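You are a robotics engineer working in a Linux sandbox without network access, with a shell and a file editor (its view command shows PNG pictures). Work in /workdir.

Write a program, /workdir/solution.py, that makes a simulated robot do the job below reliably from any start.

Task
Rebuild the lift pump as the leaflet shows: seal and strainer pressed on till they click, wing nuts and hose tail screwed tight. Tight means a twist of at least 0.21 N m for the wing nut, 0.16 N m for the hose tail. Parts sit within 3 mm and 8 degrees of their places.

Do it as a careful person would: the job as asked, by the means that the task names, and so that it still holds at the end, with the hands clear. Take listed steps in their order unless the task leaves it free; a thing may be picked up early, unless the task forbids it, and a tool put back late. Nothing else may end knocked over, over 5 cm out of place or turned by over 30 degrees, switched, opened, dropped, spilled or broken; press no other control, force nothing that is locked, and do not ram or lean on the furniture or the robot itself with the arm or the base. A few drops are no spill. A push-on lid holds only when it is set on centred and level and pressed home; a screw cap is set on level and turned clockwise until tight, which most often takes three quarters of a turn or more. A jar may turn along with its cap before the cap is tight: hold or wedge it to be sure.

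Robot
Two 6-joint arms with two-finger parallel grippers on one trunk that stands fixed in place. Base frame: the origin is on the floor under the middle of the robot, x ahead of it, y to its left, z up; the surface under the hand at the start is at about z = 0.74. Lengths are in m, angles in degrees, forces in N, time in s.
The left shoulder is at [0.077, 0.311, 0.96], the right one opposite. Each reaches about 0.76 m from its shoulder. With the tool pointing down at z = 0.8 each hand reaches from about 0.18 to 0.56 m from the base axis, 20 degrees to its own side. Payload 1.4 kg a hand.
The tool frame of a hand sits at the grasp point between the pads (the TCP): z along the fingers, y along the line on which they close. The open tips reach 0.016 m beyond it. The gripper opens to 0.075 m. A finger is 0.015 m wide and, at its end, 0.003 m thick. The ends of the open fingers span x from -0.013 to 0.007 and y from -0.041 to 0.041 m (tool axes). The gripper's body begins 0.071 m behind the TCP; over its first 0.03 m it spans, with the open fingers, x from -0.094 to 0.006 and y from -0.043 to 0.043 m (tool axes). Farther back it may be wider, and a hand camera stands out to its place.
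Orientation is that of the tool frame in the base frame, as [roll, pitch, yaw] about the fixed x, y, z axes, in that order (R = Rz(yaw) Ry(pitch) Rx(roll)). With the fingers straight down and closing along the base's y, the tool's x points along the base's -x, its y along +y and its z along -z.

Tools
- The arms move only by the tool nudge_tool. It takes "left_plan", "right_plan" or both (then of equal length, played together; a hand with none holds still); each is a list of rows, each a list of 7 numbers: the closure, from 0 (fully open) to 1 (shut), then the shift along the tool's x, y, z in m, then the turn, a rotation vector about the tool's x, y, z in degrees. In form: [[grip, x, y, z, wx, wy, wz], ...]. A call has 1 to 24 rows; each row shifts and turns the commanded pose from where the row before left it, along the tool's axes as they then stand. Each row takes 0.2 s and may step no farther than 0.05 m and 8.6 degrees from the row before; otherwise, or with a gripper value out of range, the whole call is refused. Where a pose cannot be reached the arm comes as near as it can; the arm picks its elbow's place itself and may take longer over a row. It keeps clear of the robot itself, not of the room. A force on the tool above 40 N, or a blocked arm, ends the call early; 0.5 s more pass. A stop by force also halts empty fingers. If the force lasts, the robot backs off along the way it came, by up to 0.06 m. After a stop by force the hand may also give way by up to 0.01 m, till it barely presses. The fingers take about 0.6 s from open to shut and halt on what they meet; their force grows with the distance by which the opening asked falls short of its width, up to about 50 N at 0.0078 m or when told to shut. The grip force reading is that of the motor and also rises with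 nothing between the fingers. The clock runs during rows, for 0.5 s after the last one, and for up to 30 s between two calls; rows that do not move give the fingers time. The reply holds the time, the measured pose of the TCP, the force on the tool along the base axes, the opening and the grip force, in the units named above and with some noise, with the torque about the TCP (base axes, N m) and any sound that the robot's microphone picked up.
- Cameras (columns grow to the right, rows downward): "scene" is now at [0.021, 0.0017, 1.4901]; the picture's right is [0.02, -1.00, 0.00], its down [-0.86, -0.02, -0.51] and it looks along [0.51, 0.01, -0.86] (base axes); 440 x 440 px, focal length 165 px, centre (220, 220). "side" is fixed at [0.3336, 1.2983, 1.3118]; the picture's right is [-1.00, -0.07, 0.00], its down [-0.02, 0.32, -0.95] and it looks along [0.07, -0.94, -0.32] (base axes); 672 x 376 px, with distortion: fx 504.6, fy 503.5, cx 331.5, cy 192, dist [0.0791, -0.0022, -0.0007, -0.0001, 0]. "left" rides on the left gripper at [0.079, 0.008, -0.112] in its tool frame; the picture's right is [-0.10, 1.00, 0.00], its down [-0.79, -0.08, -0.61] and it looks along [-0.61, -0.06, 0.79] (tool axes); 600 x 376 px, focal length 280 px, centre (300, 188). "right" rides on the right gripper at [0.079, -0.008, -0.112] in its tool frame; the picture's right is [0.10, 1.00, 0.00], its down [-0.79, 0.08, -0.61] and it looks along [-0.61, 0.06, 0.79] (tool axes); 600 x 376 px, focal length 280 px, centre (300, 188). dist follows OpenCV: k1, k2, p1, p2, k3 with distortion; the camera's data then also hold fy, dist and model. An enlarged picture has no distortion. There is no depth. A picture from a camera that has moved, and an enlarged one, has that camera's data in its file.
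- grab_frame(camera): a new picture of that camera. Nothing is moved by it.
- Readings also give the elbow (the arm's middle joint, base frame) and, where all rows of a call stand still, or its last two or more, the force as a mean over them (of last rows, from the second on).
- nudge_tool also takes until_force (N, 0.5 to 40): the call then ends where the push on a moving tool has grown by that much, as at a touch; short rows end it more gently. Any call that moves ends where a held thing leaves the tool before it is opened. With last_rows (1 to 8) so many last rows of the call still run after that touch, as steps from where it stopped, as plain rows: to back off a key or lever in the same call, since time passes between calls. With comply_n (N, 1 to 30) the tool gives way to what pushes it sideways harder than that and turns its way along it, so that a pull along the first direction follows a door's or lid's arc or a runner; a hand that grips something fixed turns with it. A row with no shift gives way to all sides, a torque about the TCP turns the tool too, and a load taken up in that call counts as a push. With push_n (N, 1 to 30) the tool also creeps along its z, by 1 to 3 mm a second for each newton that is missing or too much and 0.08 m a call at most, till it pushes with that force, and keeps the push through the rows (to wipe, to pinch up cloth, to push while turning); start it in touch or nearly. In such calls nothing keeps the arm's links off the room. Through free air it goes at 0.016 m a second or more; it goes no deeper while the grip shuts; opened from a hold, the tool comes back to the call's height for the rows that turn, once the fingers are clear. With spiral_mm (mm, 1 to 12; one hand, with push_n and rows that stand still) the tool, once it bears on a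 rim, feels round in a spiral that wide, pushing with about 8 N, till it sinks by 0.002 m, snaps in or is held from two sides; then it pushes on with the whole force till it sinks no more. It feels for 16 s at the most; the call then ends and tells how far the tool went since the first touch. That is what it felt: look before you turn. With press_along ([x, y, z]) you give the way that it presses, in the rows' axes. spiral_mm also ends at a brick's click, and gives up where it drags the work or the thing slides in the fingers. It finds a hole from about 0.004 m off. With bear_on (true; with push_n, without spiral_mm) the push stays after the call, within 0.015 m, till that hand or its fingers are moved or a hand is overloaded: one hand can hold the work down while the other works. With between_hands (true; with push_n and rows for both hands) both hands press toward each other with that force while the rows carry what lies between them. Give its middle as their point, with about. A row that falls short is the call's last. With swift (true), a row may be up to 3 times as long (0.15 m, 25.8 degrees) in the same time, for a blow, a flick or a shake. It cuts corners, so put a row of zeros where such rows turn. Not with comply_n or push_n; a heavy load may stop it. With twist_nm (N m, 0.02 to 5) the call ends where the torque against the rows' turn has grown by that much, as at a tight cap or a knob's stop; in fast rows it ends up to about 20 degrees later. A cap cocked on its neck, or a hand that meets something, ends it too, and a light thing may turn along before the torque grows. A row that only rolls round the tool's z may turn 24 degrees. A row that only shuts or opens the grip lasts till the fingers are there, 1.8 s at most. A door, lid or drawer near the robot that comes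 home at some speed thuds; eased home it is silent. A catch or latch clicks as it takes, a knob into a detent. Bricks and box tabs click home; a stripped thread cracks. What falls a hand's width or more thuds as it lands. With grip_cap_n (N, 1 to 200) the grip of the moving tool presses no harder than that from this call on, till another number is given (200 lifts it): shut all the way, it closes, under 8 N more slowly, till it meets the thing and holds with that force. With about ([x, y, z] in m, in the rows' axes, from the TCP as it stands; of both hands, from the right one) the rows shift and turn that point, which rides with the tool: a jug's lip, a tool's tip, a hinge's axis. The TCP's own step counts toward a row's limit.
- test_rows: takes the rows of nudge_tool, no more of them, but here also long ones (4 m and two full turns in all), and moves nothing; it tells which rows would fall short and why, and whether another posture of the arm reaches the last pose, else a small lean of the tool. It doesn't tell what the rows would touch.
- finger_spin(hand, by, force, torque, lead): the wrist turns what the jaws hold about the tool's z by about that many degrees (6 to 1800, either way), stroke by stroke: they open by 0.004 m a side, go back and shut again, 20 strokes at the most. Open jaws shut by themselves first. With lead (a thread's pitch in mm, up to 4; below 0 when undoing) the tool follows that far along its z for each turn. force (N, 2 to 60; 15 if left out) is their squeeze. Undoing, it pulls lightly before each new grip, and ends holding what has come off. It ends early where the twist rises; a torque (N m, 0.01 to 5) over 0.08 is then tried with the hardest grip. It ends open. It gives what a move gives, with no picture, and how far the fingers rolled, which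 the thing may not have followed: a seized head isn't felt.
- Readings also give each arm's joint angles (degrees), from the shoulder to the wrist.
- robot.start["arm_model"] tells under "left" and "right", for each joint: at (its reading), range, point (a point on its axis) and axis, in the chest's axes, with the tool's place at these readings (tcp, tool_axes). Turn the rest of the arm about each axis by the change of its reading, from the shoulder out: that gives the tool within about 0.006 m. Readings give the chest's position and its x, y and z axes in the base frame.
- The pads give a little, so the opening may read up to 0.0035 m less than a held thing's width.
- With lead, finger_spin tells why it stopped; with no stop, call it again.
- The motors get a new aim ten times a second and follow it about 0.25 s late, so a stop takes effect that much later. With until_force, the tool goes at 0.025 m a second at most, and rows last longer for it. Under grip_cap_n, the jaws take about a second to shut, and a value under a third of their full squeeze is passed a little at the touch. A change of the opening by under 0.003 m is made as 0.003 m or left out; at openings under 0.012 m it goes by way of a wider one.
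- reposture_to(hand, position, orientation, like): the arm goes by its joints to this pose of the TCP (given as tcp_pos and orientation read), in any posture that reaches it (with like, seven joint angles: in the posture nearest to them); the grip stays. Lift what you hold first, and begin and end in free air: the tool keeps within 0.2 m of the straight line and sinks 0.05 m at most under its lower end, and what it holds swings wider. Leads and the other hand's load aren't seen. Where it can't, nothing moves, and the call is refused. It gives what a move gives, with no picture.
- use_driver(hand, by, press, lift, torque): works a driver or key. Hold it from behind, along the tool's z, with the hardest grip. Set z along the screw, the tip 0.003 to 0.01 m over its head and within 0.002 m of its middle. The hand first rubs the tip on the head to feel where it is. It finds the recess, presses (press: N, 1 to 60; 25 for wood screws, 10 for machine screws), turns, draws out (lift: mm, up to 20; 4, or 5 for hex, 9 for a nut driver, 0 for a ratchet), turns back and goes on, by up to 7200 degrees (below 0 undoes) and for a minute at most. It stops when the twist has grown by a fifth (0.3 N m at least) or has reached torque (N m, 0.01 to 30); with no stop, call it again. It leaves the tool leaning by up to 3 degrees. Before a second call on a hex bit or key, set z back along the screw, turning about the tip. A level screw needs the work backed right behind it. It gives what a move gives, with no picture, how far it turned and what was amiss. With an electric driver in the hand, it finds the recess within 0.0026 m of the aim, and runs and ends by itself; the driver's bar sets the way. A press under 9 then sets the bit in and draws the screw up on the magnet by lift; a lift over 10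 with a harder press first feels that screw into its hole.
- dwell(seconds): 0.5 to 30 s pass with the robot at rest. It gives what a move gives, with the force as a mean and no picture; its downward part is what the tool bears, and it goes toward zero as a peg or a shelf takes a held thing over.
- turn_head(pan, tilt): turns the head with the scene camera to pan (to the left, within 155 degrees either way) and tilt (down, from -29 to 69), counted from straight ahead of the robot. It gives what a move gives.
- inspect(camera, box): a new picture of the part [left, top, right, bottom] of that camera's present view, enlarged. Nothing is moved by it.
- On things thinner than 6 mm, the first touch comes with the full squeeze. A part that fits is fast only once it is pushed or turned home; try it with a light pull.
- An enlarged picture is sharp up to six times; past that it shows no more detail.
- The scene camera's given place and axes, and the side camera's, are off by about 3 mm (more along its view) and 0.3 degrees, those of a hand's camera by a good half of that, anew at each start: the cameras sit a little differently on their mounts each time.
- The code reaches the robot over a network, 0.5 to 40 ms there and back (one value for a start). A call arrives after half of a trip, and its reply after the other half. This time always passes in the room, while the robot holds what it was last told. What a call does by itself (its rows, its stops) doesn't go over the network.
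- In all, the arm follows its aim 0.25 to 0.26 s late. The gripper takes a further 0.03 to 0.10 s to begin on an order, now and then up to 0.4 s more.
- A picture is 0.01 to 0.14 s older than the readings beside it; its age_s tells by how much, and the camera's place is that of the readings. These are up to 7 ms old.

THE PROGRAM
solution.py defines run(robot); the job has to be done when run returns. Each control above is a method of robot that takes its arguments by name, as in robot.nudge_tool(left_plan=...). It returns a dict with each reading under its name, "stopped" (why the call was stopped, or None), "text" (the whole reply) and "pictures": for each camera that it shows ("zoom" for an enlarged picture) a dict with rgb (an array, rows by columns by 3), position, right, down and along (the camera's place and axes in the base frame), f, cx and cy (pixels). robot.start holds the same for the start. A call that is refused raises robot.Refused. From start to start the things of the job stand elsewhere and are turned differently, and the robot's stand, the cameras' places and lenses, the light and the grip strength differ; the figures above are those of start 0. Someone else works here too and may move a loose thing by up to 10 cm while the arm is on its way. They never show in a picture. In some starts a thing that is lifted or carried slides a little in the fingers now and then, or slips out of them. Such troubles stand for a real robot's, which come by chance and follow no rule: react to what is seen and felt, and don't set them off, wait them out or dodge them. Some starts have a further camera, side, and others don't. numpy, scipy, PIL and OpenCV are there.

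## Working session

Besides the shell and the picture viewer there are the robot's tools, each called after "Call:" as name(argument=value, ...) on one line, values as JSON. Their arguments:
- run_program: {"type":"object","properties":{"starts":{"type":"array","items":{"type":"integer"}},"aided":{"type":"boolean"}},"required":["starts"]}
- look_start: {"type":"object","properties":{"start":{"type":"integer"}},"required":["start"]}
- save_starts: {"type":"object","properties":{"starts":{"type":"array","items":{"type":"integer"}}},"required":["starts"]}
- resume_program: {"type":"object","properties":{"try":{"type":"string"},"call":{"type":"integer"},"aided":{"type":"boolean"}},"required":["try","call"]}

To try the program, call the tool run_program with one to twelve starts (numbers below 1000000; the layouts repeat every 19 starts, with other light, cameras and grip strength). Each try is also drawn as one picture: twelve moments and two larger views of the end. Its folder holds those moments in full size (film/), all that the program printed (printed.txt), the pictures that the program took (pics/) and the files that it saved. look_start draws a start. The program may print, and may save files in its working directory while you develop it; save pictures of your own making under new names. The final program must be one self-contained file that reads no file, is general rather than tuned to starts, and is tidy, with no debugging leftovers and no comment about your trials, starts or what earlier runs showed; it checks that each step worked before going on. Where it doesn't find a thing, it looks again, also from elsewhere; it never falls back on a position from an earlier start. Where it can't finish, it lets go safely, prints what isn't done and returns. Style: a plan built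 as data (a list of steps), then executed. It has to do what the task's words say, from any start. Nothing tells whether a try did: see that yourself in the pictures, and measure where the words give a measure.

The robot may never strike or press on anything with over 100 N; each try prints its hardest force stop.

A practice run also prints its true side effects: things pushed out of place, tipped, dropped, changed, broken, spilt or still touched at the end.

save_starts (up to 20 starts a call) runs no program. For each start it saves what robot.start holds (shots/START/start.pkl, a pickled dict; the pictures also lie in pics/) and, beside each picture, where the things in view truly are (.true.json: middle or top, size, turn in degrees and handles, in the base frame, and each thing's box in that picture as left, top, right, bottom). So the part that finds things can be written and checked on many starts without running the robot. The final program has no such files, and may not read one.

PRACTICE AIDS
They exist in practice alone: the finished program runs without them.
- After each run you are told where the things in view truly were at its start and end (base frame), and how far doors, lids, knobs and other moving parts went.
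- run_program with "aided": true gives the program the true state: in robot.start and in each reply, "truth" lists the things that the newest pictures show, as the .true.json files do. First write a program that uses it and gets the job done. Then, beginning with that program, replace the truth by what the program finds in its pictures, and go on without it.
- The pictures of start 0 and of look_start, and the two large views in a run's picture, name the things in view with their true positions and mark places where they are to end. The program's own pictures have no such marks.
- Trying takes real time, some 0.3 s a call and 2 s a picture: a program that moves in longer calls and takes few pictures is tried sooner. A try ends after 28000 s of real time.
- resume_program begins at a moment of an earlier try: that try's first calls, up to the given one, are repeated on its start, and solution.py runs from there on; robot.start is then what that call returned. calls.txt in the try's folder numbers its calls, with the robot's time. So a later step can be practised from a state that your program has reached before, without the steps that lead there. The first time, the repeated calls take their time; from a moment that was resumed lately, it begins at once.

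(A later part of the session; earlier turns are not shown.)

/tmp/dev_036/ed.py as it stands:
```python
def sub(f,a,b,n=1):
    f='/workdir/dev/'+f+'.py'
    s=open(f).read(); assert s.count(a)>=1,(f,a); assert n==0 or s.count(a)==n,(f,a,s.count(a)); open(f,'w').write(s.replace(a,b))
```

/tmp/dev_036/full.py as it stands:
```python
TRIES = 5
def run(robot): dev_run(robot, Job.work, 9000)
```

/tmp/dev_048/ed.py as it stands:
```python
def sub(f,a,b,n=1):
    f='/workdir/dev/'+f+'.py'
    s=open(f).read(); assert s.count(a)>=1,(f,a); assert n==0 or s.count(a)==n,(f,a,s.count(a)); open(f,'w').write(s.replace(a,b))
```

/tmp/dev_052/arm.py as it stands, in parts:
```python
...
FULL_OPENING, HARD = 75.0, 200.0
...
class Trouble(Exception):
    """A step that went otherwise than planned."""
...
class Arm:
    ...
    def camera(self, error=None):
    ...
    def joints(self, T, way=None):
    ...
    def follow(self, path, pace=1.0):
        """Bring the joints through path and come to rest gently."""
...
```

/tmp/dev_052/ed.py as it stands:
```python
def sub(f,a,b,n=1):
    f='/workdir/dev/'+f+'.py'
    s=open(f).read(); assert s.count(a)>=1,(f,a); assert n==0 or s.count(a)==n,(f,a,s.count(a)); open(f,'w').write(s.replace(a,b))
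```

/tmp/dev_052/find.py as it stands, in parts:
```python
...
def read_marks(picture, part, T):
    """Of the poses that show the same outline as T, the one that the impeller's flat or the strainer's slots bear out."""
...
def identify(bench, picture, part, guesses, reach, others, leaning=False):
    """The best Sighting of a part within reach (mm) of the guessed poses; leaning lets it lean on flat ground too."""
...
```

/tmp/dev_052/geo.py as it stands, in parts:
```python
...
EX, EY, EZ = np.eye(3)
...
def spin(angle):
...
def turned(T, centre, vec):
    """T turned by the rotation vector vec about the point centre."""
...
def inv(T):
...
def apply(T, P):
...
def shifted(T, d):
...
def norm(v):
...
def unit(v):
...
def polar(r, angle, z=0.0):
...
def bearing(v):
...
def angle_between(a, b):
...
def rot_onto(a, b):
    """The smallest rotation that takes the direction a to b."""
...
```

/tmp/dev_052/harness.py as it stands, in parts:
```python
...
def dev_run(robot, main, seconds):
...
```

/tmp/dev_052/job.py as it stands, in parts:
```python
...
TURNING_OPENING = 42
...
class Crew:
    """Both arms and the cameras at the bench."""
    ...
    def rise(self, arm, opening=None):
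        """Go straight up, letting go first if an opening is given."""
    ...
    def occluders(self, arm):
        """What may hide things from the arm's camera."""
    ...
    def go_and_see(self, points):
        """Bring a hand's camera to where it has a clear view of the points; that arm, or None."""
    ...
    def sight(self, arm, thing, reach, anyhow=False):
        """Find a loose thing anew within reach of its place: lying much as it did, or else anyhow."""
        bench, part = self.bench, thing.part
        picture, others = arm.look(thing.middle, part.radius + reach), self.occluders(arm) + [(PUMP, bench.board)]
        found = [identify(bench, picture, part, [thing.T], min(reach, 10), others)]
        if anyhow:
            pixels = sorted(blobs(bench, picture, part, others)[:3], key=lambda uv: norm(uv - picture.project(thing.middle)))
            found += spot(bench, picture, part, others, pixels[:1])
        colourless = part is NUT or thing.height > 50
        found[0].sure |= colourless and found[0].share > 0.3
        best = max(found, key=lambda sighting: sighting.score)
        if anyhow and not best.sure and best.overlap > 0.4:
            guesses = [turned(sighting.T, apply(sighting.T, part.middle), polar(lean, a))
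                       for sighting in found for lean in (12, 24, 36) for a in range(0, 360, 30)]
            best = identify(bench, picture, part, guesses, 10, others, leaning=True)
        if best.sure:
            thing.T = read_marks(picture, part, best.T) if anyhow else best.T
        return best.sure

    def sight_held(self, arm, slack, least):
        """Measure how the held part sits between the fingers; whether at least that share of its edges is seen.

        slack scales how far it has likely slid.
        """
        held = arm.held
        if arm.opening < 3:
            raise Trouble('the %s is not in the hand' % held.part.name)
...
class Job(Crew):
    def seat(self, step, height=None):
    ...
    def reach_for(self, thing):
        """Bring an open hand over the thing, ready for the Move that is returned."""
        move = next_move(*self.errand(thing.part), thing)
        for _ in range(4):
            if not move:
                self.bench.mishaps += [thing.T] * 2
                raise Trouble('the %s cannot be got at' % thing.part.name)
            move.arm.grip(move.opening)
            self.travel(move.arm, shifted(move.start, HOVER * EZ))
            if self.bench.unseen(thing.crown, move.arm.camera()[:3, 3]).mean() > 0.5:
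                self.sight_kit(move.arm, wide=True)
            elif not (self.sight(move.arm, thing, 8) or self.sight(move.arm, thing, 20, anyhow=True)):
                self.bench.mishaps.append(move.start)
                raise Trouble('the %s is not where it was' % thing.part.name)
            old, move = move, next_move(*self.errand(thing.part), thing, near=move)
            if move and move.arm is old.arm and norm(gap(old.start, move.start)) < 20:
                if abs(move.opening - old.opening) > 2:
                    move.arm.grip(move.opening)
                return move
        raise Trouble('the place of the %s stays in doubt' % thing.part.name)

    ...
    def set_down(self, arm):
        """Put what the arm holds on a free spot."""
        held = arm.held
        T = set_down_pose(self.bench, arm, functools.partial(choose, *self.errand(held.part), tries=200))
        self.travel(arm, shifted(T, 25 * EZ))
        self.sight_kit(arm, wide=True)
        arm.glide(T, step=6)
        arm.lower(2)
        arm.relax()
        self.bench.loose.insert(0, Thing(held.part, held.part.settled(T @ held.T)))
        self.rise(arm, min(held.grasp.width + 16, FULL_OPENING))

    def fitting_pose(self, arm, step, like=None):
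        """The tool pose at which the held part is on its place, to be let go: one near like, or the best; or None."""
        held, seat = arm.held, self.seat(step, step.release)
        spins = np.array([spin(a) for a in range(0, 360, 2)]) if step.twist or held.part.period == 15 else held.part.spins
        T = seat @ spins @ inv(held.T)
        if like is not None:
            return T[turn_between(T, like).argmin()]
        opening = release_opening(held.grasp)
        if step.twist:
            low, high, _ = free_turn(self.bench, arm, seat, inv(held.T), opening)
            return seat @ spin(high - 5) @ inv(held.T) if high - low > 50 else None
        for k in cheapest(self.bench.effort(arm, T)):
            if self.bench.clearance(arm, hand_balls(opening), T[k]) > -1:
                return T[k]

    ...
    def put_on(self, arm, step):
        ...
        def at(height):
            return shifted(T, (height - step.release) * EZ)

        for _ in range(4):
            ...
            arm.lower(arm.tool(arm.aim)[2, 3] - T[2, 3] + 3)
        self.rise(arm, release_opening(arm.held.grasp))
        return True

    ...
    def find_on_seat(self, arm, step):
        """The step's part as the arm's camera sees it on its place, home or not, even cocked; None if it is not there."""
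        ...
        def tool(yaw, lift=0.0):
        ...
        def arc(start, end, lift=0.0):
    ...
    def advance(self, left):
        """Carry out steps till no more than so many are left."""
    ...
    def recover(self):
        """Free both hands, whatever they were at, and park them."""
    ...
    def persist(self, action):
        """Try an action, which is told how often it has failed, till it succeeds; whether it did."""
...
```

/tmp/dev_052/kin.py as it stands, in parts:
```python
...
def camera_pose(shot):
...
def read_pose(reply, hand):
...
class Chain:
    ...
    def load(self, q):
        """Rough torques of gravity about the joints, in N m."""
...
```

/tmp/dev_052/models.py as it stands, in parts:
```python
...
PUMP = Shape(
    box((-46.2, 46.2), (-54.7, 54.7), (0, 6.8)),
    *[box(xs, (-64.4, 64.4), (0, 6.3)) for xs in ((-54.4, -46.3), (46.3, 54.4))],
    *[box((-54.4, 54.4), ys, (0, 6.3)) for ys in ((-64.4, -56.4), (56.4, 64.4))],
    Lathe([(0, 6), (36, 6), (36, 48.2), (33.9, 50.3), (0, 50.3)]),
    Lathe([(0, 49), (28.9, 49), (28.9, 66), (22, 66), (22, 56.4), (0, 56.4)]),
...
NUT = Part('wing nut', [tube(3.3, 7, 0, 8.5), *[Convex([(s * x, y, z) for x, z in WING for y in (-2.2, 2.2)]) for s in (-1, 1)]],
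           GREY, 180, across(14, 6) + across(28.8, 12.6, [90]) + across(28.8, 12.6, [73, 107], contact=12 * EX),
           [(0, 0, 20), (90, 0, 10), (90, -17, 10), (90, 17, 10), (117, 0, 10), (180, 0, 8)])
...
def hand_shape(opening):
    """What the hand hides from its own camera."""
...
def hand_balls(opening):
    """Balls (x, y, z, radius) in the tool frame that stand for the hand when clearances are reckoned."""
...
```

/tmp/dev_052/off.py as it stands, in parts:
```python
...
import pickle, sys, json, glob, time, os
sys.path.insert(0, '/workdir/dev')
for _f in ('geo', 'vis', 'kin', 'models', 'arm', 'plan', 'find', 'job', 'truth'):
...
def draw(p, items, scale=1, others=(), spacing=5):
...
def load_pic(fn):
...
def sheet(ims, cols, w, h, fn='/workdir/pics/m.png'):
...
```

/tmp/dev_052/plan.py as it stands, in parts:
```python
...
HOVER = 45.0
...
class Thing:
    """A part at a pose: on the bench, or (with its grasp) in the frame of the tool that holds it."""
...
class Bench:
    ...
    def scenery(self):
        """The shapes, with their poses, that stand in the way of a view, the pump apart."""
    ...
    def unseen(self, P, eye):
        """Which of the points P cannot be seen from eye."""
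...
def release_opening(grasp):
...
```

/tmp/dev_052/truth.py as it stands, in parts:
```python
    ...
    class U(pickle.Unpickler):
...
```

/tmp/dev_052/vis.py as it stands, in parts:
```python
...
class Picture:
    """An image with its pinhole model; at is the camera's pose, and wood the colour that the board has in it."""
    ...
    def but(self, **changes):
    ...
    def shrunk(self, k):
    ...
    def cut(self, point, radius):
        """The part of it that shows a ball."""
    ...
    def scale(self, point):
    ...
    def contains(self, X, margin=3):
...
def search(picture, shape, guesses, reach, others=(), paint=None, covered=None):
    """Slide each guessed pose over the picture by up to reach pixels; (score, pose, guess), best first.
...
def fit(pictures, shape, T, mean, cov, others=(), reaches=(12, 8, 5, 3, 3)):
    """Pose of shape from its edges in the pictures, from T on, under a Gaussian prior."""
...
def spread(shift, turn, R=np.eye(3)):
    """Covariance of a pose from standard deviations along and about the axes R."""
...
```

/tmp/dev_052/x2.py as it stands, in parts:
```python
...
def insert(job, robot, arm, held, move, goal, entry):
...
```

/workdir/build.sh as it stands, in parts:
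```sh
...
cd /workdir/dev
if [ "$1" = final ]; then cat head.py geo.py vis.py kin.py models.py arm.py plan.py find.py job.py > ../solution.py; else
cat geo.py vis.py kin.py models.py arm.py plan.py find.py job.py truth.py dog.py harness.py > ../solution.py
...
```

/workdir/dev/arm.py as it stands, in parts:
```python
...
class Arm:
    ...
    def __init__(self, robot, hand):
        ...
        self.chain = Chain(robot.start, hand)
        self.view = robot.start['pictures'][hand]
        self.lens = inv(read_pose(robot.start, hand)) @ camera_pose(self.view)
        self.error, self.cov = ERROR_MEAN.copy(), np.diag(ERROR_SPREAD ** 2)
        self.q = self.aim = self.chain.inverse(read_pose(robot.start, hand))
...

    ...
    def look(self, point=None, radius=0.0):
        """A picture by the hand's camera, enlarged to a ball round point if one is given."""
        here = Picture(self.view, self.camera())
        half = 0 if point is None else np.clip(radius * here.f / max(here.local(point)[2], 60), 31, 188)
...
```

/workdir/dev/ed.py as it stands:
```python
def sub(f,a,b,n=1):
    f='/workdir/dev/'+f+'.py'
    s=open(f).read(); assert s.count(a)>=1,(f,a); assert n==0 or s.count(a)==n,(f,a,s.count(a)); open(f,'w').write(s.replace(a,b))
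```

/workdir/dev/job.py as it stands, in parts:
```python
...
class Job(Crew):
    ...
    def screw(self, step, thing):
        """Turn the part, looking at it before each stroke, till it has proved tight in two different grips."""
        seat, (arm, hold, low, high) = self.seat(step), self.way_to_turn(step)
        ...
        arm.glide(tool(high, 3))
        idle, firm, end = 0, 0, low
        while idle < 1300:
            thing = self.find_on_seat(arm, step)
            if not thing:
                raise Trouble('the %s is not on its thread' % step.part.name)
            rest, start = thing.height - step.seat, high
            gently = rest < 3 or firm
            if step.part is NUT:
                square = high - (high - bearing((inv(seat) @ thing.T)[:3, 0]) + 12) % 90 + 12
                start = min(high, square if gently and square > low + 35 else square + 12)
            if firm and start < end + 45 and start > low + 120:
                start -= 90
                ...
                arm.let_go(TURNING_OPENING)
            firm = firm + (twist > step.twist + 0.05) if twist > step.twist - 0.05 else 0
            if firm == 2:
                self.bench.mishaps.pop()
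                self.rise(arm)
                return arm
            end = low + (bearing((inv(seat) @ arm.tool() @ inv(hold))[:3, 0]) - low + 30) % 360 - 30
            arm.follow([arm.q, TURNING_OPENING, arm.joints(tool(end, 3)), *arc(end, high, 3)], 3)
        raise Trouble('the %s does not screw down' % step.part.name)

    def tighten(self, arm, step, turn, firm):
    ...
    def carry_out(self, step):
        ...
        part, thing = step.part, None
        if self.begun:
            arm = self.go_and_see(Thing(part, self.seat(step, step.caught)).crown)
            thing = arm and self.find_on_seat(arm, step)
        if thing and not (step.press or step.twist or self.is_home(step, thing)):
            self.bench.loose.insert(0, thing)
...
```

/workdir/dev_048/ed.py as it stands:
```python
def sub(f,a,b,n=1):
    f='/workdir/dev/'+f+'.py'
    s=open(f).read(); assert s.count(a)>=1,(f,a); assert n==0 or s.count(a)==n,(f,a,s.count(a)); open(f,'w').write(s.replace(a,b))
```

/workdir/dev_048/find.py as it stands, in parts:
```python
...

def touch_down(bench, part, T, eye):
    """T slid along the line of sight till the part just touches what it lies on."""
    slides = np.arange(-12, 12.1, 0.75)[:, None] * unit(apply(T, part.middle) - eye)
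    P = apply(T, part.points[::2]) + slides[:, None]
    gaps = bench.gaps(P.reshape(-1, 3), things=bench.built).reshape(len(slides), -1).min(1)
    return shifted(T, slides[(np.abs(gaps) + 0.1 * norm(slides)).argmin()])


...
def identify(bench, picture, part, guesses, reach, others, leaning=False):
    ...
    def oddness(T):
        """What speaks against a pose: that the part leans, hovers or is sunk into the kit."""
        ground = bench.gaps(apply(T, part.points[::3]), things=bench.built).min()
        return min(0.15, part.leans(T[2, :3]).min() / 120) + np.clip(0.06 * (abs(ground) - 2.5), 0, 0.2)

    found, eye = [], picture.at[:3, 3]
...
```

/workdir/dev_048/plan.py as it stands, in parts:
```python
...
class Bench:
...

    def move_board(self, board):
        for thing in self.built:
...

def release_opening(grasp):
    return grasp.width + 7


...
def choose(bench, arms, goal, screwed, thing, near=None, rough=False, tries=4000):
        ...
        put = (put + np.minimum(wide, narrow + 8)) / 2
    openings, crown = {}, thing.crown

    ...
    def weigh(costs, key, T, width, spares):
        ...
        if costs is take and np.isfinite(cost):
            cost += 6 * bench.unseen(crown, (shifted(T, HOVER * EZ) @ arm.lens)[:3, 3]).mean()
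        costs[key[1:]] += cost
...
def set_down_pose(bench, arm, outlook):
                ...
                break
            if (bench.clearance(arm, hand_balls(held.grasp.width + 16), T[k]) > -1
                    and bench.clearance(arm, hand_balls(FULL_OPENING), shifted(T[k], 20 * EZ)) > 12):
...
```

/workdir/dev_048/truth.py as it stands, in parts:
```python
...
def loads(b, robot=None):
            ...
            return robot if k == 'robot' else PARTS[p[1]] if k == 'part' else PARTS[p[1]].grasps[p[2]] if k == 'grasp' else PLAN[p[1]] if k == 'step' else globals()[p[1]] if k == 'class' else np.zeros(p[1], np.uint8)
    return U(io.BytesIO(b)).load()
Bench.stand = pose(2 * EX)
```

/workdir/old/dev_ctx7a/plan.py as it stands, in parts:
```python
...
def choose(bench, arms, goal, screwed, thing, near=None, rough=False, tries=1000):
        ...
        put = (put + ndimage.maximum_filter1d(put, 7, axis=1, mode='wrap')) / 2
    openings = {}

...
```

```bash
cd /workdir; cat > t72.py <<'E'
import sys; sys.path.insert(0,'/workdir/dev')
from off import *
ims=[]
for k in ('025','037','039','049'):
    fn=glob.glob('runs/052_start147/o%s_sightgasket.pkl'%k)[0]
    p,d=load_pic(fn); e=d['extra']
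    bench,part=e['bench'],e['part']
    others=[(hand_shape(e['opening']),e['tool']),*bench.scenery(),(PUMP,bench.board)]
    T0=e['T']; mid=apply(T0,part.middle); T0=turned(T0,mid,Rotation.from_matrix(rot_onto(T0[:3,2],EZ)).as_rotvec(degrees=True))
    t=time.time()
    G=[turned(T0@spin(y),mid,polar(l,a)) for y in (-8,0,8) for l in (10,20,30) for a in range(0,360,30)]
    pc=p.cut(mid,85); small=pc.shrunk(2)
    found=search(small,part.shape,G,10*small.scale(mid),others)[:12]
    rs=sorted([fit([pc],part.shape,T,T,spread(15,20),others,(14,12,10,8,6,5,4,3,3)) for _,T,_ in found],key=lambda r:-r.share)
    f=lambda T:'%s tilt %.0f dir %.0f yaw %.0f'%(apply(T,part.middle).round(1),angle_between(T[:3,2],EZ),bearing(T[:3,2]),bearing(T[:3,0]))
    for r in rs[:4]: print(k,'%.2f'%r.share,f(r.T))
    print(time.time()-t)
    ims.append(draw(pc,[(part.shape,rs[0].T)],2,others))
sheet(ims,4,400,400)
E
OMP_NUM_THREADS=1 python3 t72.py
```

```text
025 0.61 [553.7  43.4 766.9] tilt 14 dir 132 yaw 67
025 0.61 [553.7  43.4 766.9] tilt 14 dir 132 yaw 67
025 0.61 [553.7  43.4 766.8] tilt 14 dir 132 yaw 67
025 0.61 [553.7  43.4 766.8] tilt 14 dir 132 yaw 67
2.087216377258301
037 0.58 [562.3  44.5 768.1] tilt 16 dir 135 yaw 65
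037 0.58 [562.3  44.5 768.2] tilt 17 dir 135 yaw 65
037 0.58 [562.3  44.5 768.1] tilt 16 dir 135 yaw 65
037 0.58 [562.3  44.5 768.1] tilt 16 dir 135 yaw 65
2.2167274951934814
039 0.58 [562.7  44.2 769.3] tilt 19 dir 137 yaw 65
039 0.58 [562.7  44.2 769.3] tilt 19 dir 137 yaw 65
039 0.58 [562.7  44.2 769.3] tilt 19 dir 137 yaw 65
039 0.58 [562.7  44.2 769.3] tilt 19 dir 137 yaw 65
2.105421543121338
049 0.63 [562.6  44.7 768.3] tilt 17 dir 135 yaw 65
049 0.62 [562.6  44.7 768.2] tilt 16 dir 134 yaw 65
049 0.62 [562.6  44.7 768.2] tilt 16 dir 134 yaw 65
049 0.62 [562.6  44.7 768.2] tilt 16 dir 134 yaw 65
2.0512442588806152
```

View /workdir/pics/m.png

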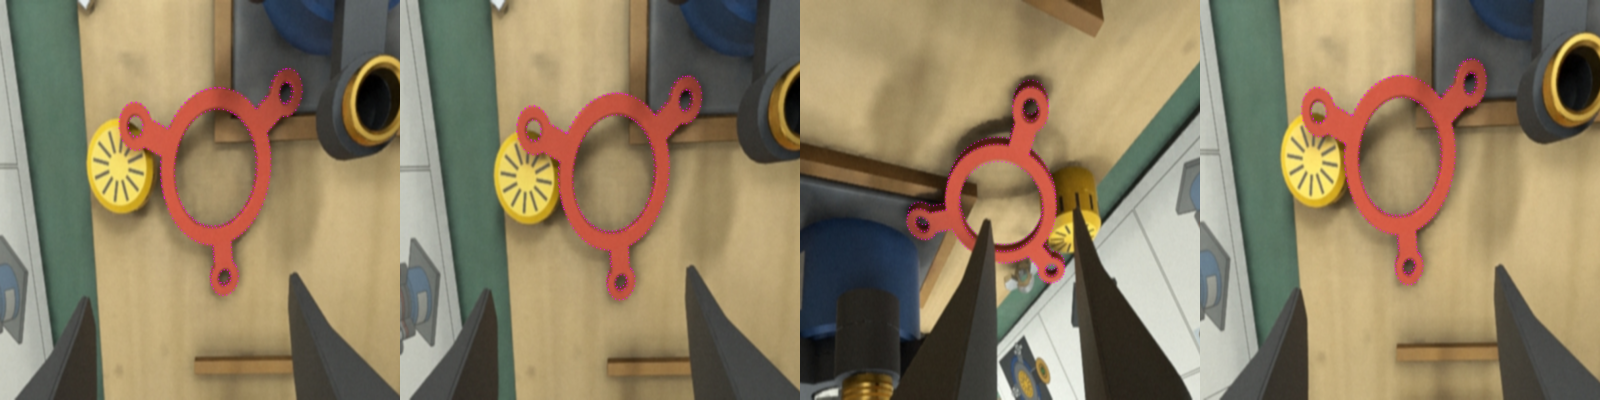

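```bash
cd /workdir; cat > p80.py <<'E'
import sys; sys.path.insert(0,'dev')
from ed import *
# release by the true width
sub('plan','''def release_opening(grasp):
    return grasp.width + 7
''','''def release_opening(arm):
    return max(arm.held.grasp.width, round(arm.opening) + 1) + 7
''')
s=open('dev/job.py').read()
s=s.replace('release_opening(held.grasp)','release_opening(arm)').replace('release_opening(arm.held.grasp)','release_opening(arm)')
s=s.replace('self.rise(arm, min(held.grasp.width + 16, FULL_OPENING))','self.rise(arm, min(release_opening(arm) + 9, FULL_OPENING))')
open('dev/job.py','w').write(s)
sub('plan','hand_balls(held.grasp.width + 16), T[k]','hand_balls(release_opening(arm) + 9), T[k]')
# out of the picture
sub('plan','''    def move_board(self, board):''','''    def hidden_share(self, thing, arm, T):
        """How much of the thing the arm's camera cannot see with the tool at T."""
        view = Picture(arm.view, T @ arm.lens)
        return self.unseen(thing.crown, view.at[:3, 3]).mean() if view.contains(thing.middle) else 1.0

    def move_board(self, board):''')
sub('plan','cost += 6 * bench.unseen(crown, (shifted(T, HOVER * EZ) @ arm.lens)[:3, 3]).mean()','cost += 6 * bench.hidden_share(thing, arm, shifted(T, HOVER * EZ))')
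sub('plan','openings, crown = {}, thing.crown','openings = {}')
sub('job','if self.bench.unseen(thing.crown, move.arm.camera()[:3, 3]).mean() > 0.5:','if self.bench.hidden_share(thing, move.arm, move.arm.tool()) > 0.5:')
# supports
sub('find','''def touch_down(bench, part, T, eye):
    """T slid along the line of sight till the part just touches what it lies on."""
    slides = np.arange(-12, 12.1, 0.75)[:, None] * unit(apply(T, part.middle) - eye)
    P = apply(T, part.points[::2]) + slides[:, None]
    gaps = bench.gaps(P.reshape(-1, 3), things=bench.built).reshape(len(slides), -1).min(1)
    return shifted(T, slides[(np.abs(gaps) + 0.1 * norm(slides)).argmin()])
''','''def hovering(bench, part, P):
    """For each of some sets of a part's points: how far it is from just resting on the kit, or on another loose part."""
    bearers = (bench.built, bench.built + [thing for thing in bench.loose if thing.part is not part])
    return np.min([np.abs(bench.gaps(P.reshape(-1, 3), things=things).reshape(len(P), -1).min(1)) for things in bearers], 0)


def touch_down(bench, part, T, eye):
    """T slid along the line of sight till the part just touches what it lies on."""
    slides = np.arange(-12, 12.1, 0.75)[:, None] * unit(apply(T, part.middle) - eye)
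    gaps = hovering(bench, part, apply(T, part.points[::2]) + slides[:, None])
    return shifted(T, slides[(gaps + 0.1 * norm(slides)).argmin()])
''')
sub('find','''        ground = bench.gaps(apply(T, part.points[::3]), things=bench.built).min()
        return min(0.15, part.leans(T[2, :3]).min() / 120) + np.clip(0.06 * (abs(ground) - 2.5), 0, 0.2)
''','''        afloat, = hovering(bench, part, apply(T, part.points[::3])[None])
        return min(0.15, part.leans(T[2, :3]).min() / 120) + np.clip(0.06 * (afloat - 2.5), 0, 0.2)
''')
sub('job','''        colourless = part is NUT or thing.height > 50
        found[0].sure |= colourless and found[0].share > 0.3
        best = max(found, key=lambda sighting: sighting.score)
        if anyhow and not best.sure and best.overlap > 0.4:
            guesses = [turned(sighting.T, apply(sighting.T, part.middle), polar(lean, a))
                       for sighting in found for lean in (12, 24, 36) for a in range(0, 360, 30)]
            best = identify(bench, picture, part, guesses, 10, others, leaning=True)
        if best.sure:
            thing.T = read_marks(picture, part, best.T) if anyhow else best.T
        return best.sure
''','''        colourless = part is NUT or thing.height > 50
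        found[0].sure |= colourless and found[0].share > 0.3
        best = max(found, key=lambda sighting: sighting.score)

        def askew(spins, leans):
            guesses = [turned(sighting.T @ spin(turn), apply(sighting.T, part.middle), polar(lean, a))
                       for sighting in found for turn in spins for lean in leans for a in range(0, 360 if lean else 1, 30)]
            return identify(bench, picture, part, guesses, 10, others, leaning=True)

        if part.period == 120 and best.share < 0.45 and best.overlap > 0.1:
            best = max(best, askew((-7, 0, 7), (0, 10, 20, 33)), key=lambda sighting: sighting.merit + sighting.share)
        elif anyhow and not best.sure and best.overlap > 0.4:
            best = askew([0], (12, 24, 36))
        if not best.sure or best.overlap < 0.15 and part is not NUT and Thing(part, best.T).height < 50:
            return False
        thing.T = read_marks(picture, part, best.T) if anyhow else best.T
        return True
''')
E
python3 p80.py; grep -n "def contains" -B1 -A6 dev/vis.py; sed -n 1,32p dev/vis.py | cut -c1-150; cat > t73.py <<'E'
import sys; sys.path.insert(0,'/workdir/dev')
from off import *
class A: pass
f=lambda T:'%s tilt %.0f yaw %.0f'%(apply(T,part.middle).round(1),angle_between(T[:3,2],EZ),bearing(T[:3,0]))
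for fn in sorted(glob.glob(sys.argv[1])):
    p,d=load_pic(fn); e=d['extra']
    if not e: continue
    bench,part=e['bench'],e['part']
    a=A(); a.look=lambda *x:p; a.tool=lambda:e['tool']; a.opening=e['opening']; a.held=None
    c=Crew.__new__(Crew); c.bench=bench
    th=Thing(part,e['T']); t=time.time()
    r=c.sight(a,th,20,False)
    others=c.occluders(a)+[(PUMP,bench.board)]
    sh=lambda T:fit([p],part.shape,T,T,spread(.01,.01),others,(3,)).share
    print(fn[5:28],'was %.2f'%sh(d['T'][0]),f(d['T'][0]),r,'%.2f'%sh(th.T),f(th.T),'%.1fs'%(time.time()-t))
E
OMP_NUM_THREADS=1 python3 t73.py 'runs/052_start147/o0*_sightgasket.pkl'
```

```text
49-
50:    def contains(self, X, margin=3):
51-        uv = self.project(X)
52-        return (self.local(X)[..., 2] > 30) & np.all((uv > margin) & (uv < self.size - 1 - margin), -1)
53-
54-    def sample(self, uv):
55-        uv = uv.astype(np.float32)
56-        return cv2.remap(self.smooth, uv[..., 0], uv[..., 1], cv2.INTER_LINEAR, borderMode=cv2.BORDER_REPLICATE)


# ---------------------------------------------------------------- pictures and model fitting

class Picture:
    """An image with its pinhole model; at is the camera's pose, and wood the colour that the board has in it."""

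    def __init__(self, shot, at, wood=None):
        self.f, self.c, self.at, self.wood = shot['f'], np.array([shot['cx'], shot['cy']]) - 0.5, at, wood
        self.smooth = cv2.GaussianBlur(shot['rgb'].astype(np.float32), (0, 0), 0.8)

    @property
    def size(self):
        return np.array(self.smooth.shape[1::-1])

    def but(self, **changes):
        twin = copy.copy(self)
        vars(twin).update(changes)
        return twin

    def shrunk(self, k):
        w, h = self.size // k
        small = cv2.resize(self.smooth[:h * k, :w * k], (w, h), interpolation=cv2.INTER_AREA)
        return self.but(f=self.f / k, c=(self.c + 0.5) / k - 0.5, smooth=small)

    def cut(self, point, radius):
        """The part of it that shows a ball."""
        middle, half = np.clip(self.project(point), 0, self.size), 1.2 * radius * self.scale(point) + 12
        low, high = np.maximum(middle - half, 0).astype(int), (middle + half).astype(int)
        return self.but(c=self.c - low, smooth=self.smooth[low[1]:high[1], low[0]:high[0]])

    def scale(self, point):
052_start147/o019_sight was 0.72 [535.2 143.  764. ] tilt 0 yaw -0 True 0.72 [535.1 143.  764. ] tilt 0 yaw -0 0.2s
052_start147/o024_sight was 0.09 [560.3  43.9 761.9] tilt 7 yaw 74 True 0.59 [553.7  43.5 768.3] tilt 17 yaw 66 3.9s
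052_start147/o025_sight was 0.36 [553.8  43.2 765.7] tilt 12 yaw 61 True 0.61 [553.7  43.4 766.7] tilt 14 yaw 67 4.0s
052_start147/o027_sight was 0.15 [554.   44.8 767.2] tilt 13 yaw 62 True 0.53 [554.1  43.7 768.2] tilt 17 yaw 67 4.0s
052_start147/o028_sight was 0.61 [560.6  44.3 767.1] tilt 14 yaw 65 True 0.61 [560.6  44.3 767. ] tilt 14 yaw 65 0.3s
052_start147/o030_sight was 0.37 [560.7  44.1 767.8] tilt 17 yaw 65 False 0.37 [560.7  44.1 767.8] tilt 17 yaw 65 0.0s
052_start147/o031_sight was 0.43 [560.7  44.1 767.8] tilt 17 yaw 65 False 0.43 [560.7  44.1 767.8] tilt 17 yaw 65 0.0s
052_start147/o032_sight was 0.60 [560.6  44.  766.7] tilt 14 yaw 65 True 0.60 [560.6  44.  766.7] tilt 14 yaw 65 0.3s
052_start147/o037_sight was 0.36 [562.4  44.4 766.9] tilt 14 yaw 72 True 0.57 [562.3  44.5 767.7] tilt 16 yaw 65 3.7s
052_start147/o038_sight was 0.10 [562.4  44.4 766.9] tilt 14 yaw 72 True 0.56 [562.7  44.2 769.3] tilt 19 yaw 65 3.7s
052_start147/o039_sight was 0.27 [564.7  41.5 768.1] tilt 18 yaw 71 True 0.59 [562.7  44.2 769.3] tilt 19 yaw 65 3.7s
052_start147/o040_sight was 0.16 [564.7  41.5 768.1] tilt 18 yaw 71 False 0.16 [564.7  41.5 768.1] tilt 18 yaw 71 0.0s
052_start147/o041_sight was 0.15 [564.7  41.5 768.1] tilt 18 yaw 71 False 0.15 [564.7  41.5 768.1] tilt 18 yaw 71 0.0s
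052_start147/o042_sight was 0.36 [562.3  44.4 767.9] tilt 15 yaw 72 True 0.57 [562.2  44.5 768. ] tilt 17 yaw 65 3.7s
052_start147/o044_sight was 0.31 [562.1  44.6 769.6] tilt 19 yaw 70 False 0.31 [562.1  44.6 769.6] tilt 19 yaw 70 0.0s
052_start147/o045_sight was 0.29 [562.1  44.6 769.6] tilt 19 yaw 70 False 0.29 [562.1  44.6 769.6] tilt 19 yaw 70 0.0s
052_start147/o046_sight was 0.22 [562.5  44.1 762.7] tilt 1 yaw 60 True 0.59 [562.   44.7 767.7] tilt 17 yaw 65 3.9s
052_start147/o047_sight was 0.09 [562.5  44.1 762.7] tilt 1 yaw 60 True 0.33 [562.2  42.6 766.1] tilt 13 yaw 65 3.9s
052_start147/o048_sight was 0.10 [562.5  44.1 762.7] tilt 1 yaw 60 True 0.31 [562.3  42.4 765.3] tilt 12 yaw 65 3.9s
052_start147/o049_sight was 0.26 [562.7  43.5 762.2] tilt 2 yaw 59 True 0.60 [562.7  44.7 767.5] tilt 15 yaw 65 3.6s
052_start147/o050_sight was 0.08 [562.7  43.5 762.2] tilt 2 yaw 59 True 0.22 [561.3  37.5 765.3] tilt 13 yaw 64 4.0s
052_start147/o051_sight was 0.09 [562.7  43.5 762.2] tilt 2 yaw 59 False 0.09 [562.7  43.5 762.2] tilt 2 yaw 59 4.2s
052_start147/o052_sight was 0.27 [562.6  43.8 764.1] tilt 2 yaw 60 True 0.59 [562.4  44.6 767.9] tilt 16 yaw 65 3.8s
052_start147/o053_sight was 0.08 [562.6  43.8 764.1] tilt 2 yaw 60 True 0.50 [561.9  44.1 769.7] tilt 19 yaw 65 4.0s
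052_start147/o054_sight was 0.11 [562.6  43.8 764.1] tilt 2 yaw 60 True 0.54 [562.1  42.9 768.9] tilt 19 yaw 65 3.9s
052_start147/o055_sight was 0.28 [562.6  43.1 762.4] tilt 3 yaw 59 True 0.59 [562.5  44.4 767.7] tilt 16 yaw 65 3.8s
052_start147/o056_sight was 0.10 [562.6  43.1 762.4] tilt 3 yaw 59 False 0.10 [562.6  43.1 762.4] tilt 3 yaw 59 4.1s
052_start147/o057_sight was 0.09 [562.6  43.1 762.4] tilt 3 yaw 59 False 0.09 [562.6  43.1 762.4] tilt 3 yaw 59 4.0s
052_start147/o058_sight was 0.24 [563.1  44.2 764.7] tilt 2 yaw 72 True 0.57 [562.6  44.5 767.7] tilt 15 yaw 65 3.8s
052_start147/o059_sight was 0.12 [563.1  44.2 764.7] tilt 2 yaw 72 True 0.25 [562.6  44.2 768.8] tilt 16 yaw 66 3.9s
052_start147/o060_sight was 0.12 [563.1  44.2 764.7] tilt 2 yaw 72 True 0.56 [561.8  43.5 769.3] tilt 19 yaw 65 3.9s
052_start147/o061_sight was 0.37 [562.4  44.2 766.9] tilt 14 yaw 71 True 0.58 [562.3  44.4 767.9] tilt 16 yaw 65 3.7s
052_start147/o062_sight was 0.11 [562.4  44.2 766.9] tilt 14 yaw 71 True 0.31 [562.5  44.4 769.3] tilt 20 yaw 65 3.7s
052_start147/o063_sight was 0.12 [562.4  44.2 766.9] tilt 14 yaw 71 False 0.12 [562.4  44.2 766.9] tilt 14 yaw 71 3.7s
```

```bash
cd /workdir; cat > p81.py <<'E'
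import sys; sys.path.insert(0,'dev')
from ed import *
sub('arm','''        self.view = robot.start['pictures'][hand]
        self.lens = inv(read_pose(robot.start, hand)) @ camera_pose(self.view)
''','''        self.view = Picture(robot.start['pictures'][hand], camera_pose(robot.start['pictures'][hand]))
        self.lens = inv(read_pose(robot.start, hand)) @ self.view.at
''')
sub('arm','here = Picture(self.view, self.camera())','here = self.view.but(at=self.camera())')
sub('plan','view = Picture(arm.view, T @ arm.lens)','view = arm.view.but(at=T @ arm.lens)')
sub('truth','''    return U(io.BytesIO(b)).load()''','''    r = U(io.BytesIO(b)).load()
    for a in r['job'].arms if 'job' in r else ():
        if isinstance(a.view, dict): a.view = Picture(a.view, np.eye(4))
    return r''')
sub('job','''        """Turn the part, looking at it before each stroke, till it has proved tight in two different grips."""''',
'''        """Turn the part, looking at it before each stroke, till it is tight and has stood a second grip too."""''')
sub('job','''        idle, firm, end = 0, 0, low
        while idle < 1300:
            thing = self.find_on_seat(arm, step)
            if not thing:
                raise Trouble('the %s is not on its thread' % step.part.name)
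            rest, start = thing.height - step.seat, high
            gently = rest < 3 or firm
            if step.part is NUT:
                square = high - (high - bearing((inv(seat) @ thing.T)[:3, 0]) + 12) % 90 + 12
                start = min(high, square if gently and square > low + 35 else square + 12)
''','''        idle, firm, end, stood = 0, 0, low, None
        while firm < 2:
            if idle >= 1300:
                raise Trouble('the %s does not screw down' % step.part.name)
            thing = self.find_on_seat(arm, step)
            if not thing:
                raise Trouble('the %s is not on its thread' % step.part.name)
            rest, start, wings = thing.height - step.seat, high, bearing((inv(seat) @ thing.T)[:3, 0])
            gently = rest < 3 or firm
            if step.part is NUT:
                if stood is not None and rest < 1.8 and (wings - stood + 4) % 180 < 8:
                    break
                beyond = 7 if gently else 12
                square = high + beyond - (high + beyond - wings) % 90
                start = min(high, square if gently and square > low + 35 else square + 12)
''')
sub('job','''            firm = firm + (twist > step.twist + 0.05) if twist > step.twist - 0.05 else 0
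            if firm == 2:
                self.bench.mishaps.pop()
                self.rise(arm)
                return arm
            end = low + (bearing((inv(seat) @ arm.tool() @ inv(hold))[:3, 0]) - low + 30) % 360 - 30
            arm.follow([arm.q, TURNING_OPENING, arm.joints(tool(end, 3)), *arc(end, high, 3)], 3)
        raise Trouble('the %s does not screw down' % step.part.name)
''','''            stood = wings if firm and twist > 0.05 else None
            firm = firm + (twist > step.twist + 0.05) if twist > step.twist - 0.05 else 0
            if firm < 2:
                end = low + (bearing((inv(seat) @ arm.tool() @ inv(hold))[:3, 0]) - low + 30) % 360 - 30
                arm.follow([arm.q, TURNING_OPENING, arm.joints(tool(end, 3)), *arc(end, high, 3)], 3)
        self.bench.mishaps.pop()
        self.rise(arm)
        return arm
''')
sub('job','''        if self.begun:
            arm = self.go_and_see(Thing(part, self.seat(step, step.caught)).crown)
            thing = arm and self.find_on_seat(arm, step)
''','''        for _ in range(2 * self.begun):
            arm = self.go_and_see(Thing(part, self.seat(step, step.caught)).crown)
            if not arm or (thing := self.find_on_seat(arm, step)):
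                break
            self.bench.mishaps += [arm.tool()] * 2
''')
E
python3 p81.py; ./build.sh full runs/052_start147/ck_2_4.pkl; ./build.sh full runs/052_start150/ck_9_0.pkl
```

```text
resume at call 207
resume at call 736
```

```bash
cd /workdir; cat dev/full.py; cat > dev/t80.py <<'E'
def _some(job):
    for left in (7, 6, 5):
        job.persist(lambda failures: job.advance(left))
    job.recover()
def run(robot): dev_run(robot, _some, 3000)
E
./build.sh t80 runs/052_start147/ck_2_4.pkl
```

```text
def run(robot): dev_run(robot, Job.work, 9000)resume at call 207
```

Call:
resume_program(try="052_start147", call=207)

```text
start 147: the program ran to its end; ended at 685 s after 237 calls; force stops 0; side effects: none; picture: runs/053_start147/film.png
truly, at the start (base frame, m): pump impeller middle [0.42, 0.15, 0.769], turned -90.0 degrees; pump gasket middle [0.53, 0.134, 0.764], turned -90.0 degrees; pump cover middle [0.545, -0.191, 0.766], turned -90.0 degrees; valve poppet middle [0.604, 0.201, 0.773], turned 5.0 degrees; shaft seal middle [0.42, 0.085, 0.765], turned -90.0 degrees; wing nut middle [0.397, -0.359, 0.747], turned -176.0 degrees; wing nut middle [0.403, -0.271, 0.761], turned 108.0 degrees; wing nut middle [0.608, -0.031, 0.761], turned -142.0 degrees; inlet strainer middle [0.598, 0.043, 0.765], turned -133.0 degrees; hose tail middle [0.426, 0.303, 0.758], turned 2.0 degrees; pump motor middle [0.495, -0.02, 0.797], turned -90.0 degrees; lift pump kit board middle [0.495, -0.03, 0.753], turned -90.0 degrees
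truly, at the end (base frame, m): pump impeller middle [0.495, -0.03, 0.826], turned -93.0 degrees; pump gasket middle [0.495, -0.041, 0.822], turned -91.0 degrees; pump cover middle [0.495, -0.041, 0.836], turned -90.0 degrees; valve poppet middle [0.604, 0.201, 0.773], turned 5.0 degrees; shaft seal middle [0.495, -0.03, 0.814], turned -102.0 degrees; wing nut middle [0.427, -0.203, 0.76], turned 81.0 degrees; wing nut middle [0.404, -0.273, 0.761], turned 108.0 degrees; wing nut middle [0.495, -0.074, 0.84], turned -29.0 degrees; inlet strainer middle [0.603, 0.046, 0.765], turned -130.0 degrees; hose tail middle [0.426, 0.303, 0.758], turned 2.0 degrees; orange t-shirt middle [0.634, -0.472, 0.777], its own corners (two of the hem, then the upper outer ends) [[0.562, -0.471, 0.741], [0.633, -0.458, 0.742], [0.686, -0.561, 0.741], [0.585, -0.398, 0.742]], the middle of its top edge [0.723, -0.483, 0.745], 18% lying open; pump motor middle [0.495, -0.02, 0.797], turned -90.0 degrees
Trouble: stopped in row 10 (right hand): the held thing left the tool; the commanded pose is now the measured one
```

```bash
cd /workdir; grep "STEP\|!!\|tighten" runs/053_start147/log.txt | grep -v "torque grew\|tighten 0$" | cut -c1-150; ./build.sh final; cat > t74.py <<'E'
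import ast,re,collections
src=open('solution.py').read(); tree=ast.parse(src)
words=collections.Counter(re.findall(r'[A-Za-z_]\w*',re.sub(r'""".*?"""|#[^\n]*','',src,flags=re.S)))
for n in ast.walk(tree):
    if isinstance(n,(ast.FunctionDef,ast.ClassDef)) and words[n.name]<2: print('unused def',n.name,n.lineno)
    if isinstance(n,ast.Name) and isinstance(n.ctx,ast.Store) and words[n.id]<2: print('unused name',n.id,n.lineno)
    if isinstance(n,ast.Attribute) and isinstance(n.ctx,ast.Store) and words[n.attr]<2: print('unused attr',n.attr,n.lineno)
    if isinstance(n,ast.alias) and words[(n.asname or n.name).split('.')[0]]<2: print('unused import',n.name)
    if isinstance(n,ast.FunctionDef):
        loads={x.id for x in ast.walk(n) if isinstance(x,ast.Name) and isinstance(x.ctx,ast.Load)}
        for x in ast.walk(n):
            if isinstance(x,ast.Name) and isinstance(x.ctx,ast.Store) and x.id not in loads and x.id!='_': print('unused local',n.name,x.id,x.lineno)
        for a in n.args.args:
            if a.arg not in loads and a.arg!='self': print('unused arg',n.name,a.arg,n.lineno)
print(len(src.split('\n')), max(len(l) for l in src.split('\n')))
E
python3 t74.py; cat dev/head.py; grep -n "#" solution.py | grep -v "# ------" | cut -c1-170
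```

```text
[ 207    0.0  230]  STEP 2 gasket again 0
[ 249  390.3  351]  STEP 3 cover again 0
[ 285  429.9  406]  STEP 4 wing nut again 0
[ 301  455.8  434]        !! run Stopped stopped in row 10 (right hand): the held thing left the tool; the commanded pose is now the measured one 
[ 305  461.2  438]  STEP 4 wing nut again 1
[ 424  664.1  958]    tighten 0.3537803630591699
[ 438  678.0  995]    tighten 0.32544369448423416
unused arg edges eye 181
unused arg blocks U 190
unused arg blocks near 190
unused arg blocks far 190
2222 138
"""Rebuild the lift pump: seal, impeller, gasket, cover, wing nuts, strainer, poppet and hose tail.

The scene camera finds the kit and the loose parts by fitting models of them to its picture. Each arm learns its own
errors from the pump as its camera sees it. The steps of PLAN are then carried out in turn: a part is found from close
by, taken (and stood upright first if it lies), measured in the hand, put on its place, pressed or screwed home, and
checked by sight, by its click or by its twist. A step that fails is taken up again from a new look.
"""
716:# What parts the true pose from the reading: joint offsets, sag under weight, backlash, the stand, the
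717:# camera's mount, a rest that holds only near the present posture, and a drift as the elbow stretches.
1092:        leaflet[(leaflet < 0) & (P[:, 2] < TABLE_TOP + 50)] /= 9  # at need the fingertips may brush its foot
1543:# Heights of the part's foot over the board: where it first meets the pump (entry), below which it is surely on
1544:# (caught), where the hand lets go (release) and where it ends (seat). push: the force with which it is borne down
1545:# while still held; press: the fingertips' opening to press it home with; click: it has to click; twist: the least
1546:# torque at which it is tight; over: the parts that it shuts in, which are looked at once more before it goes on.
```

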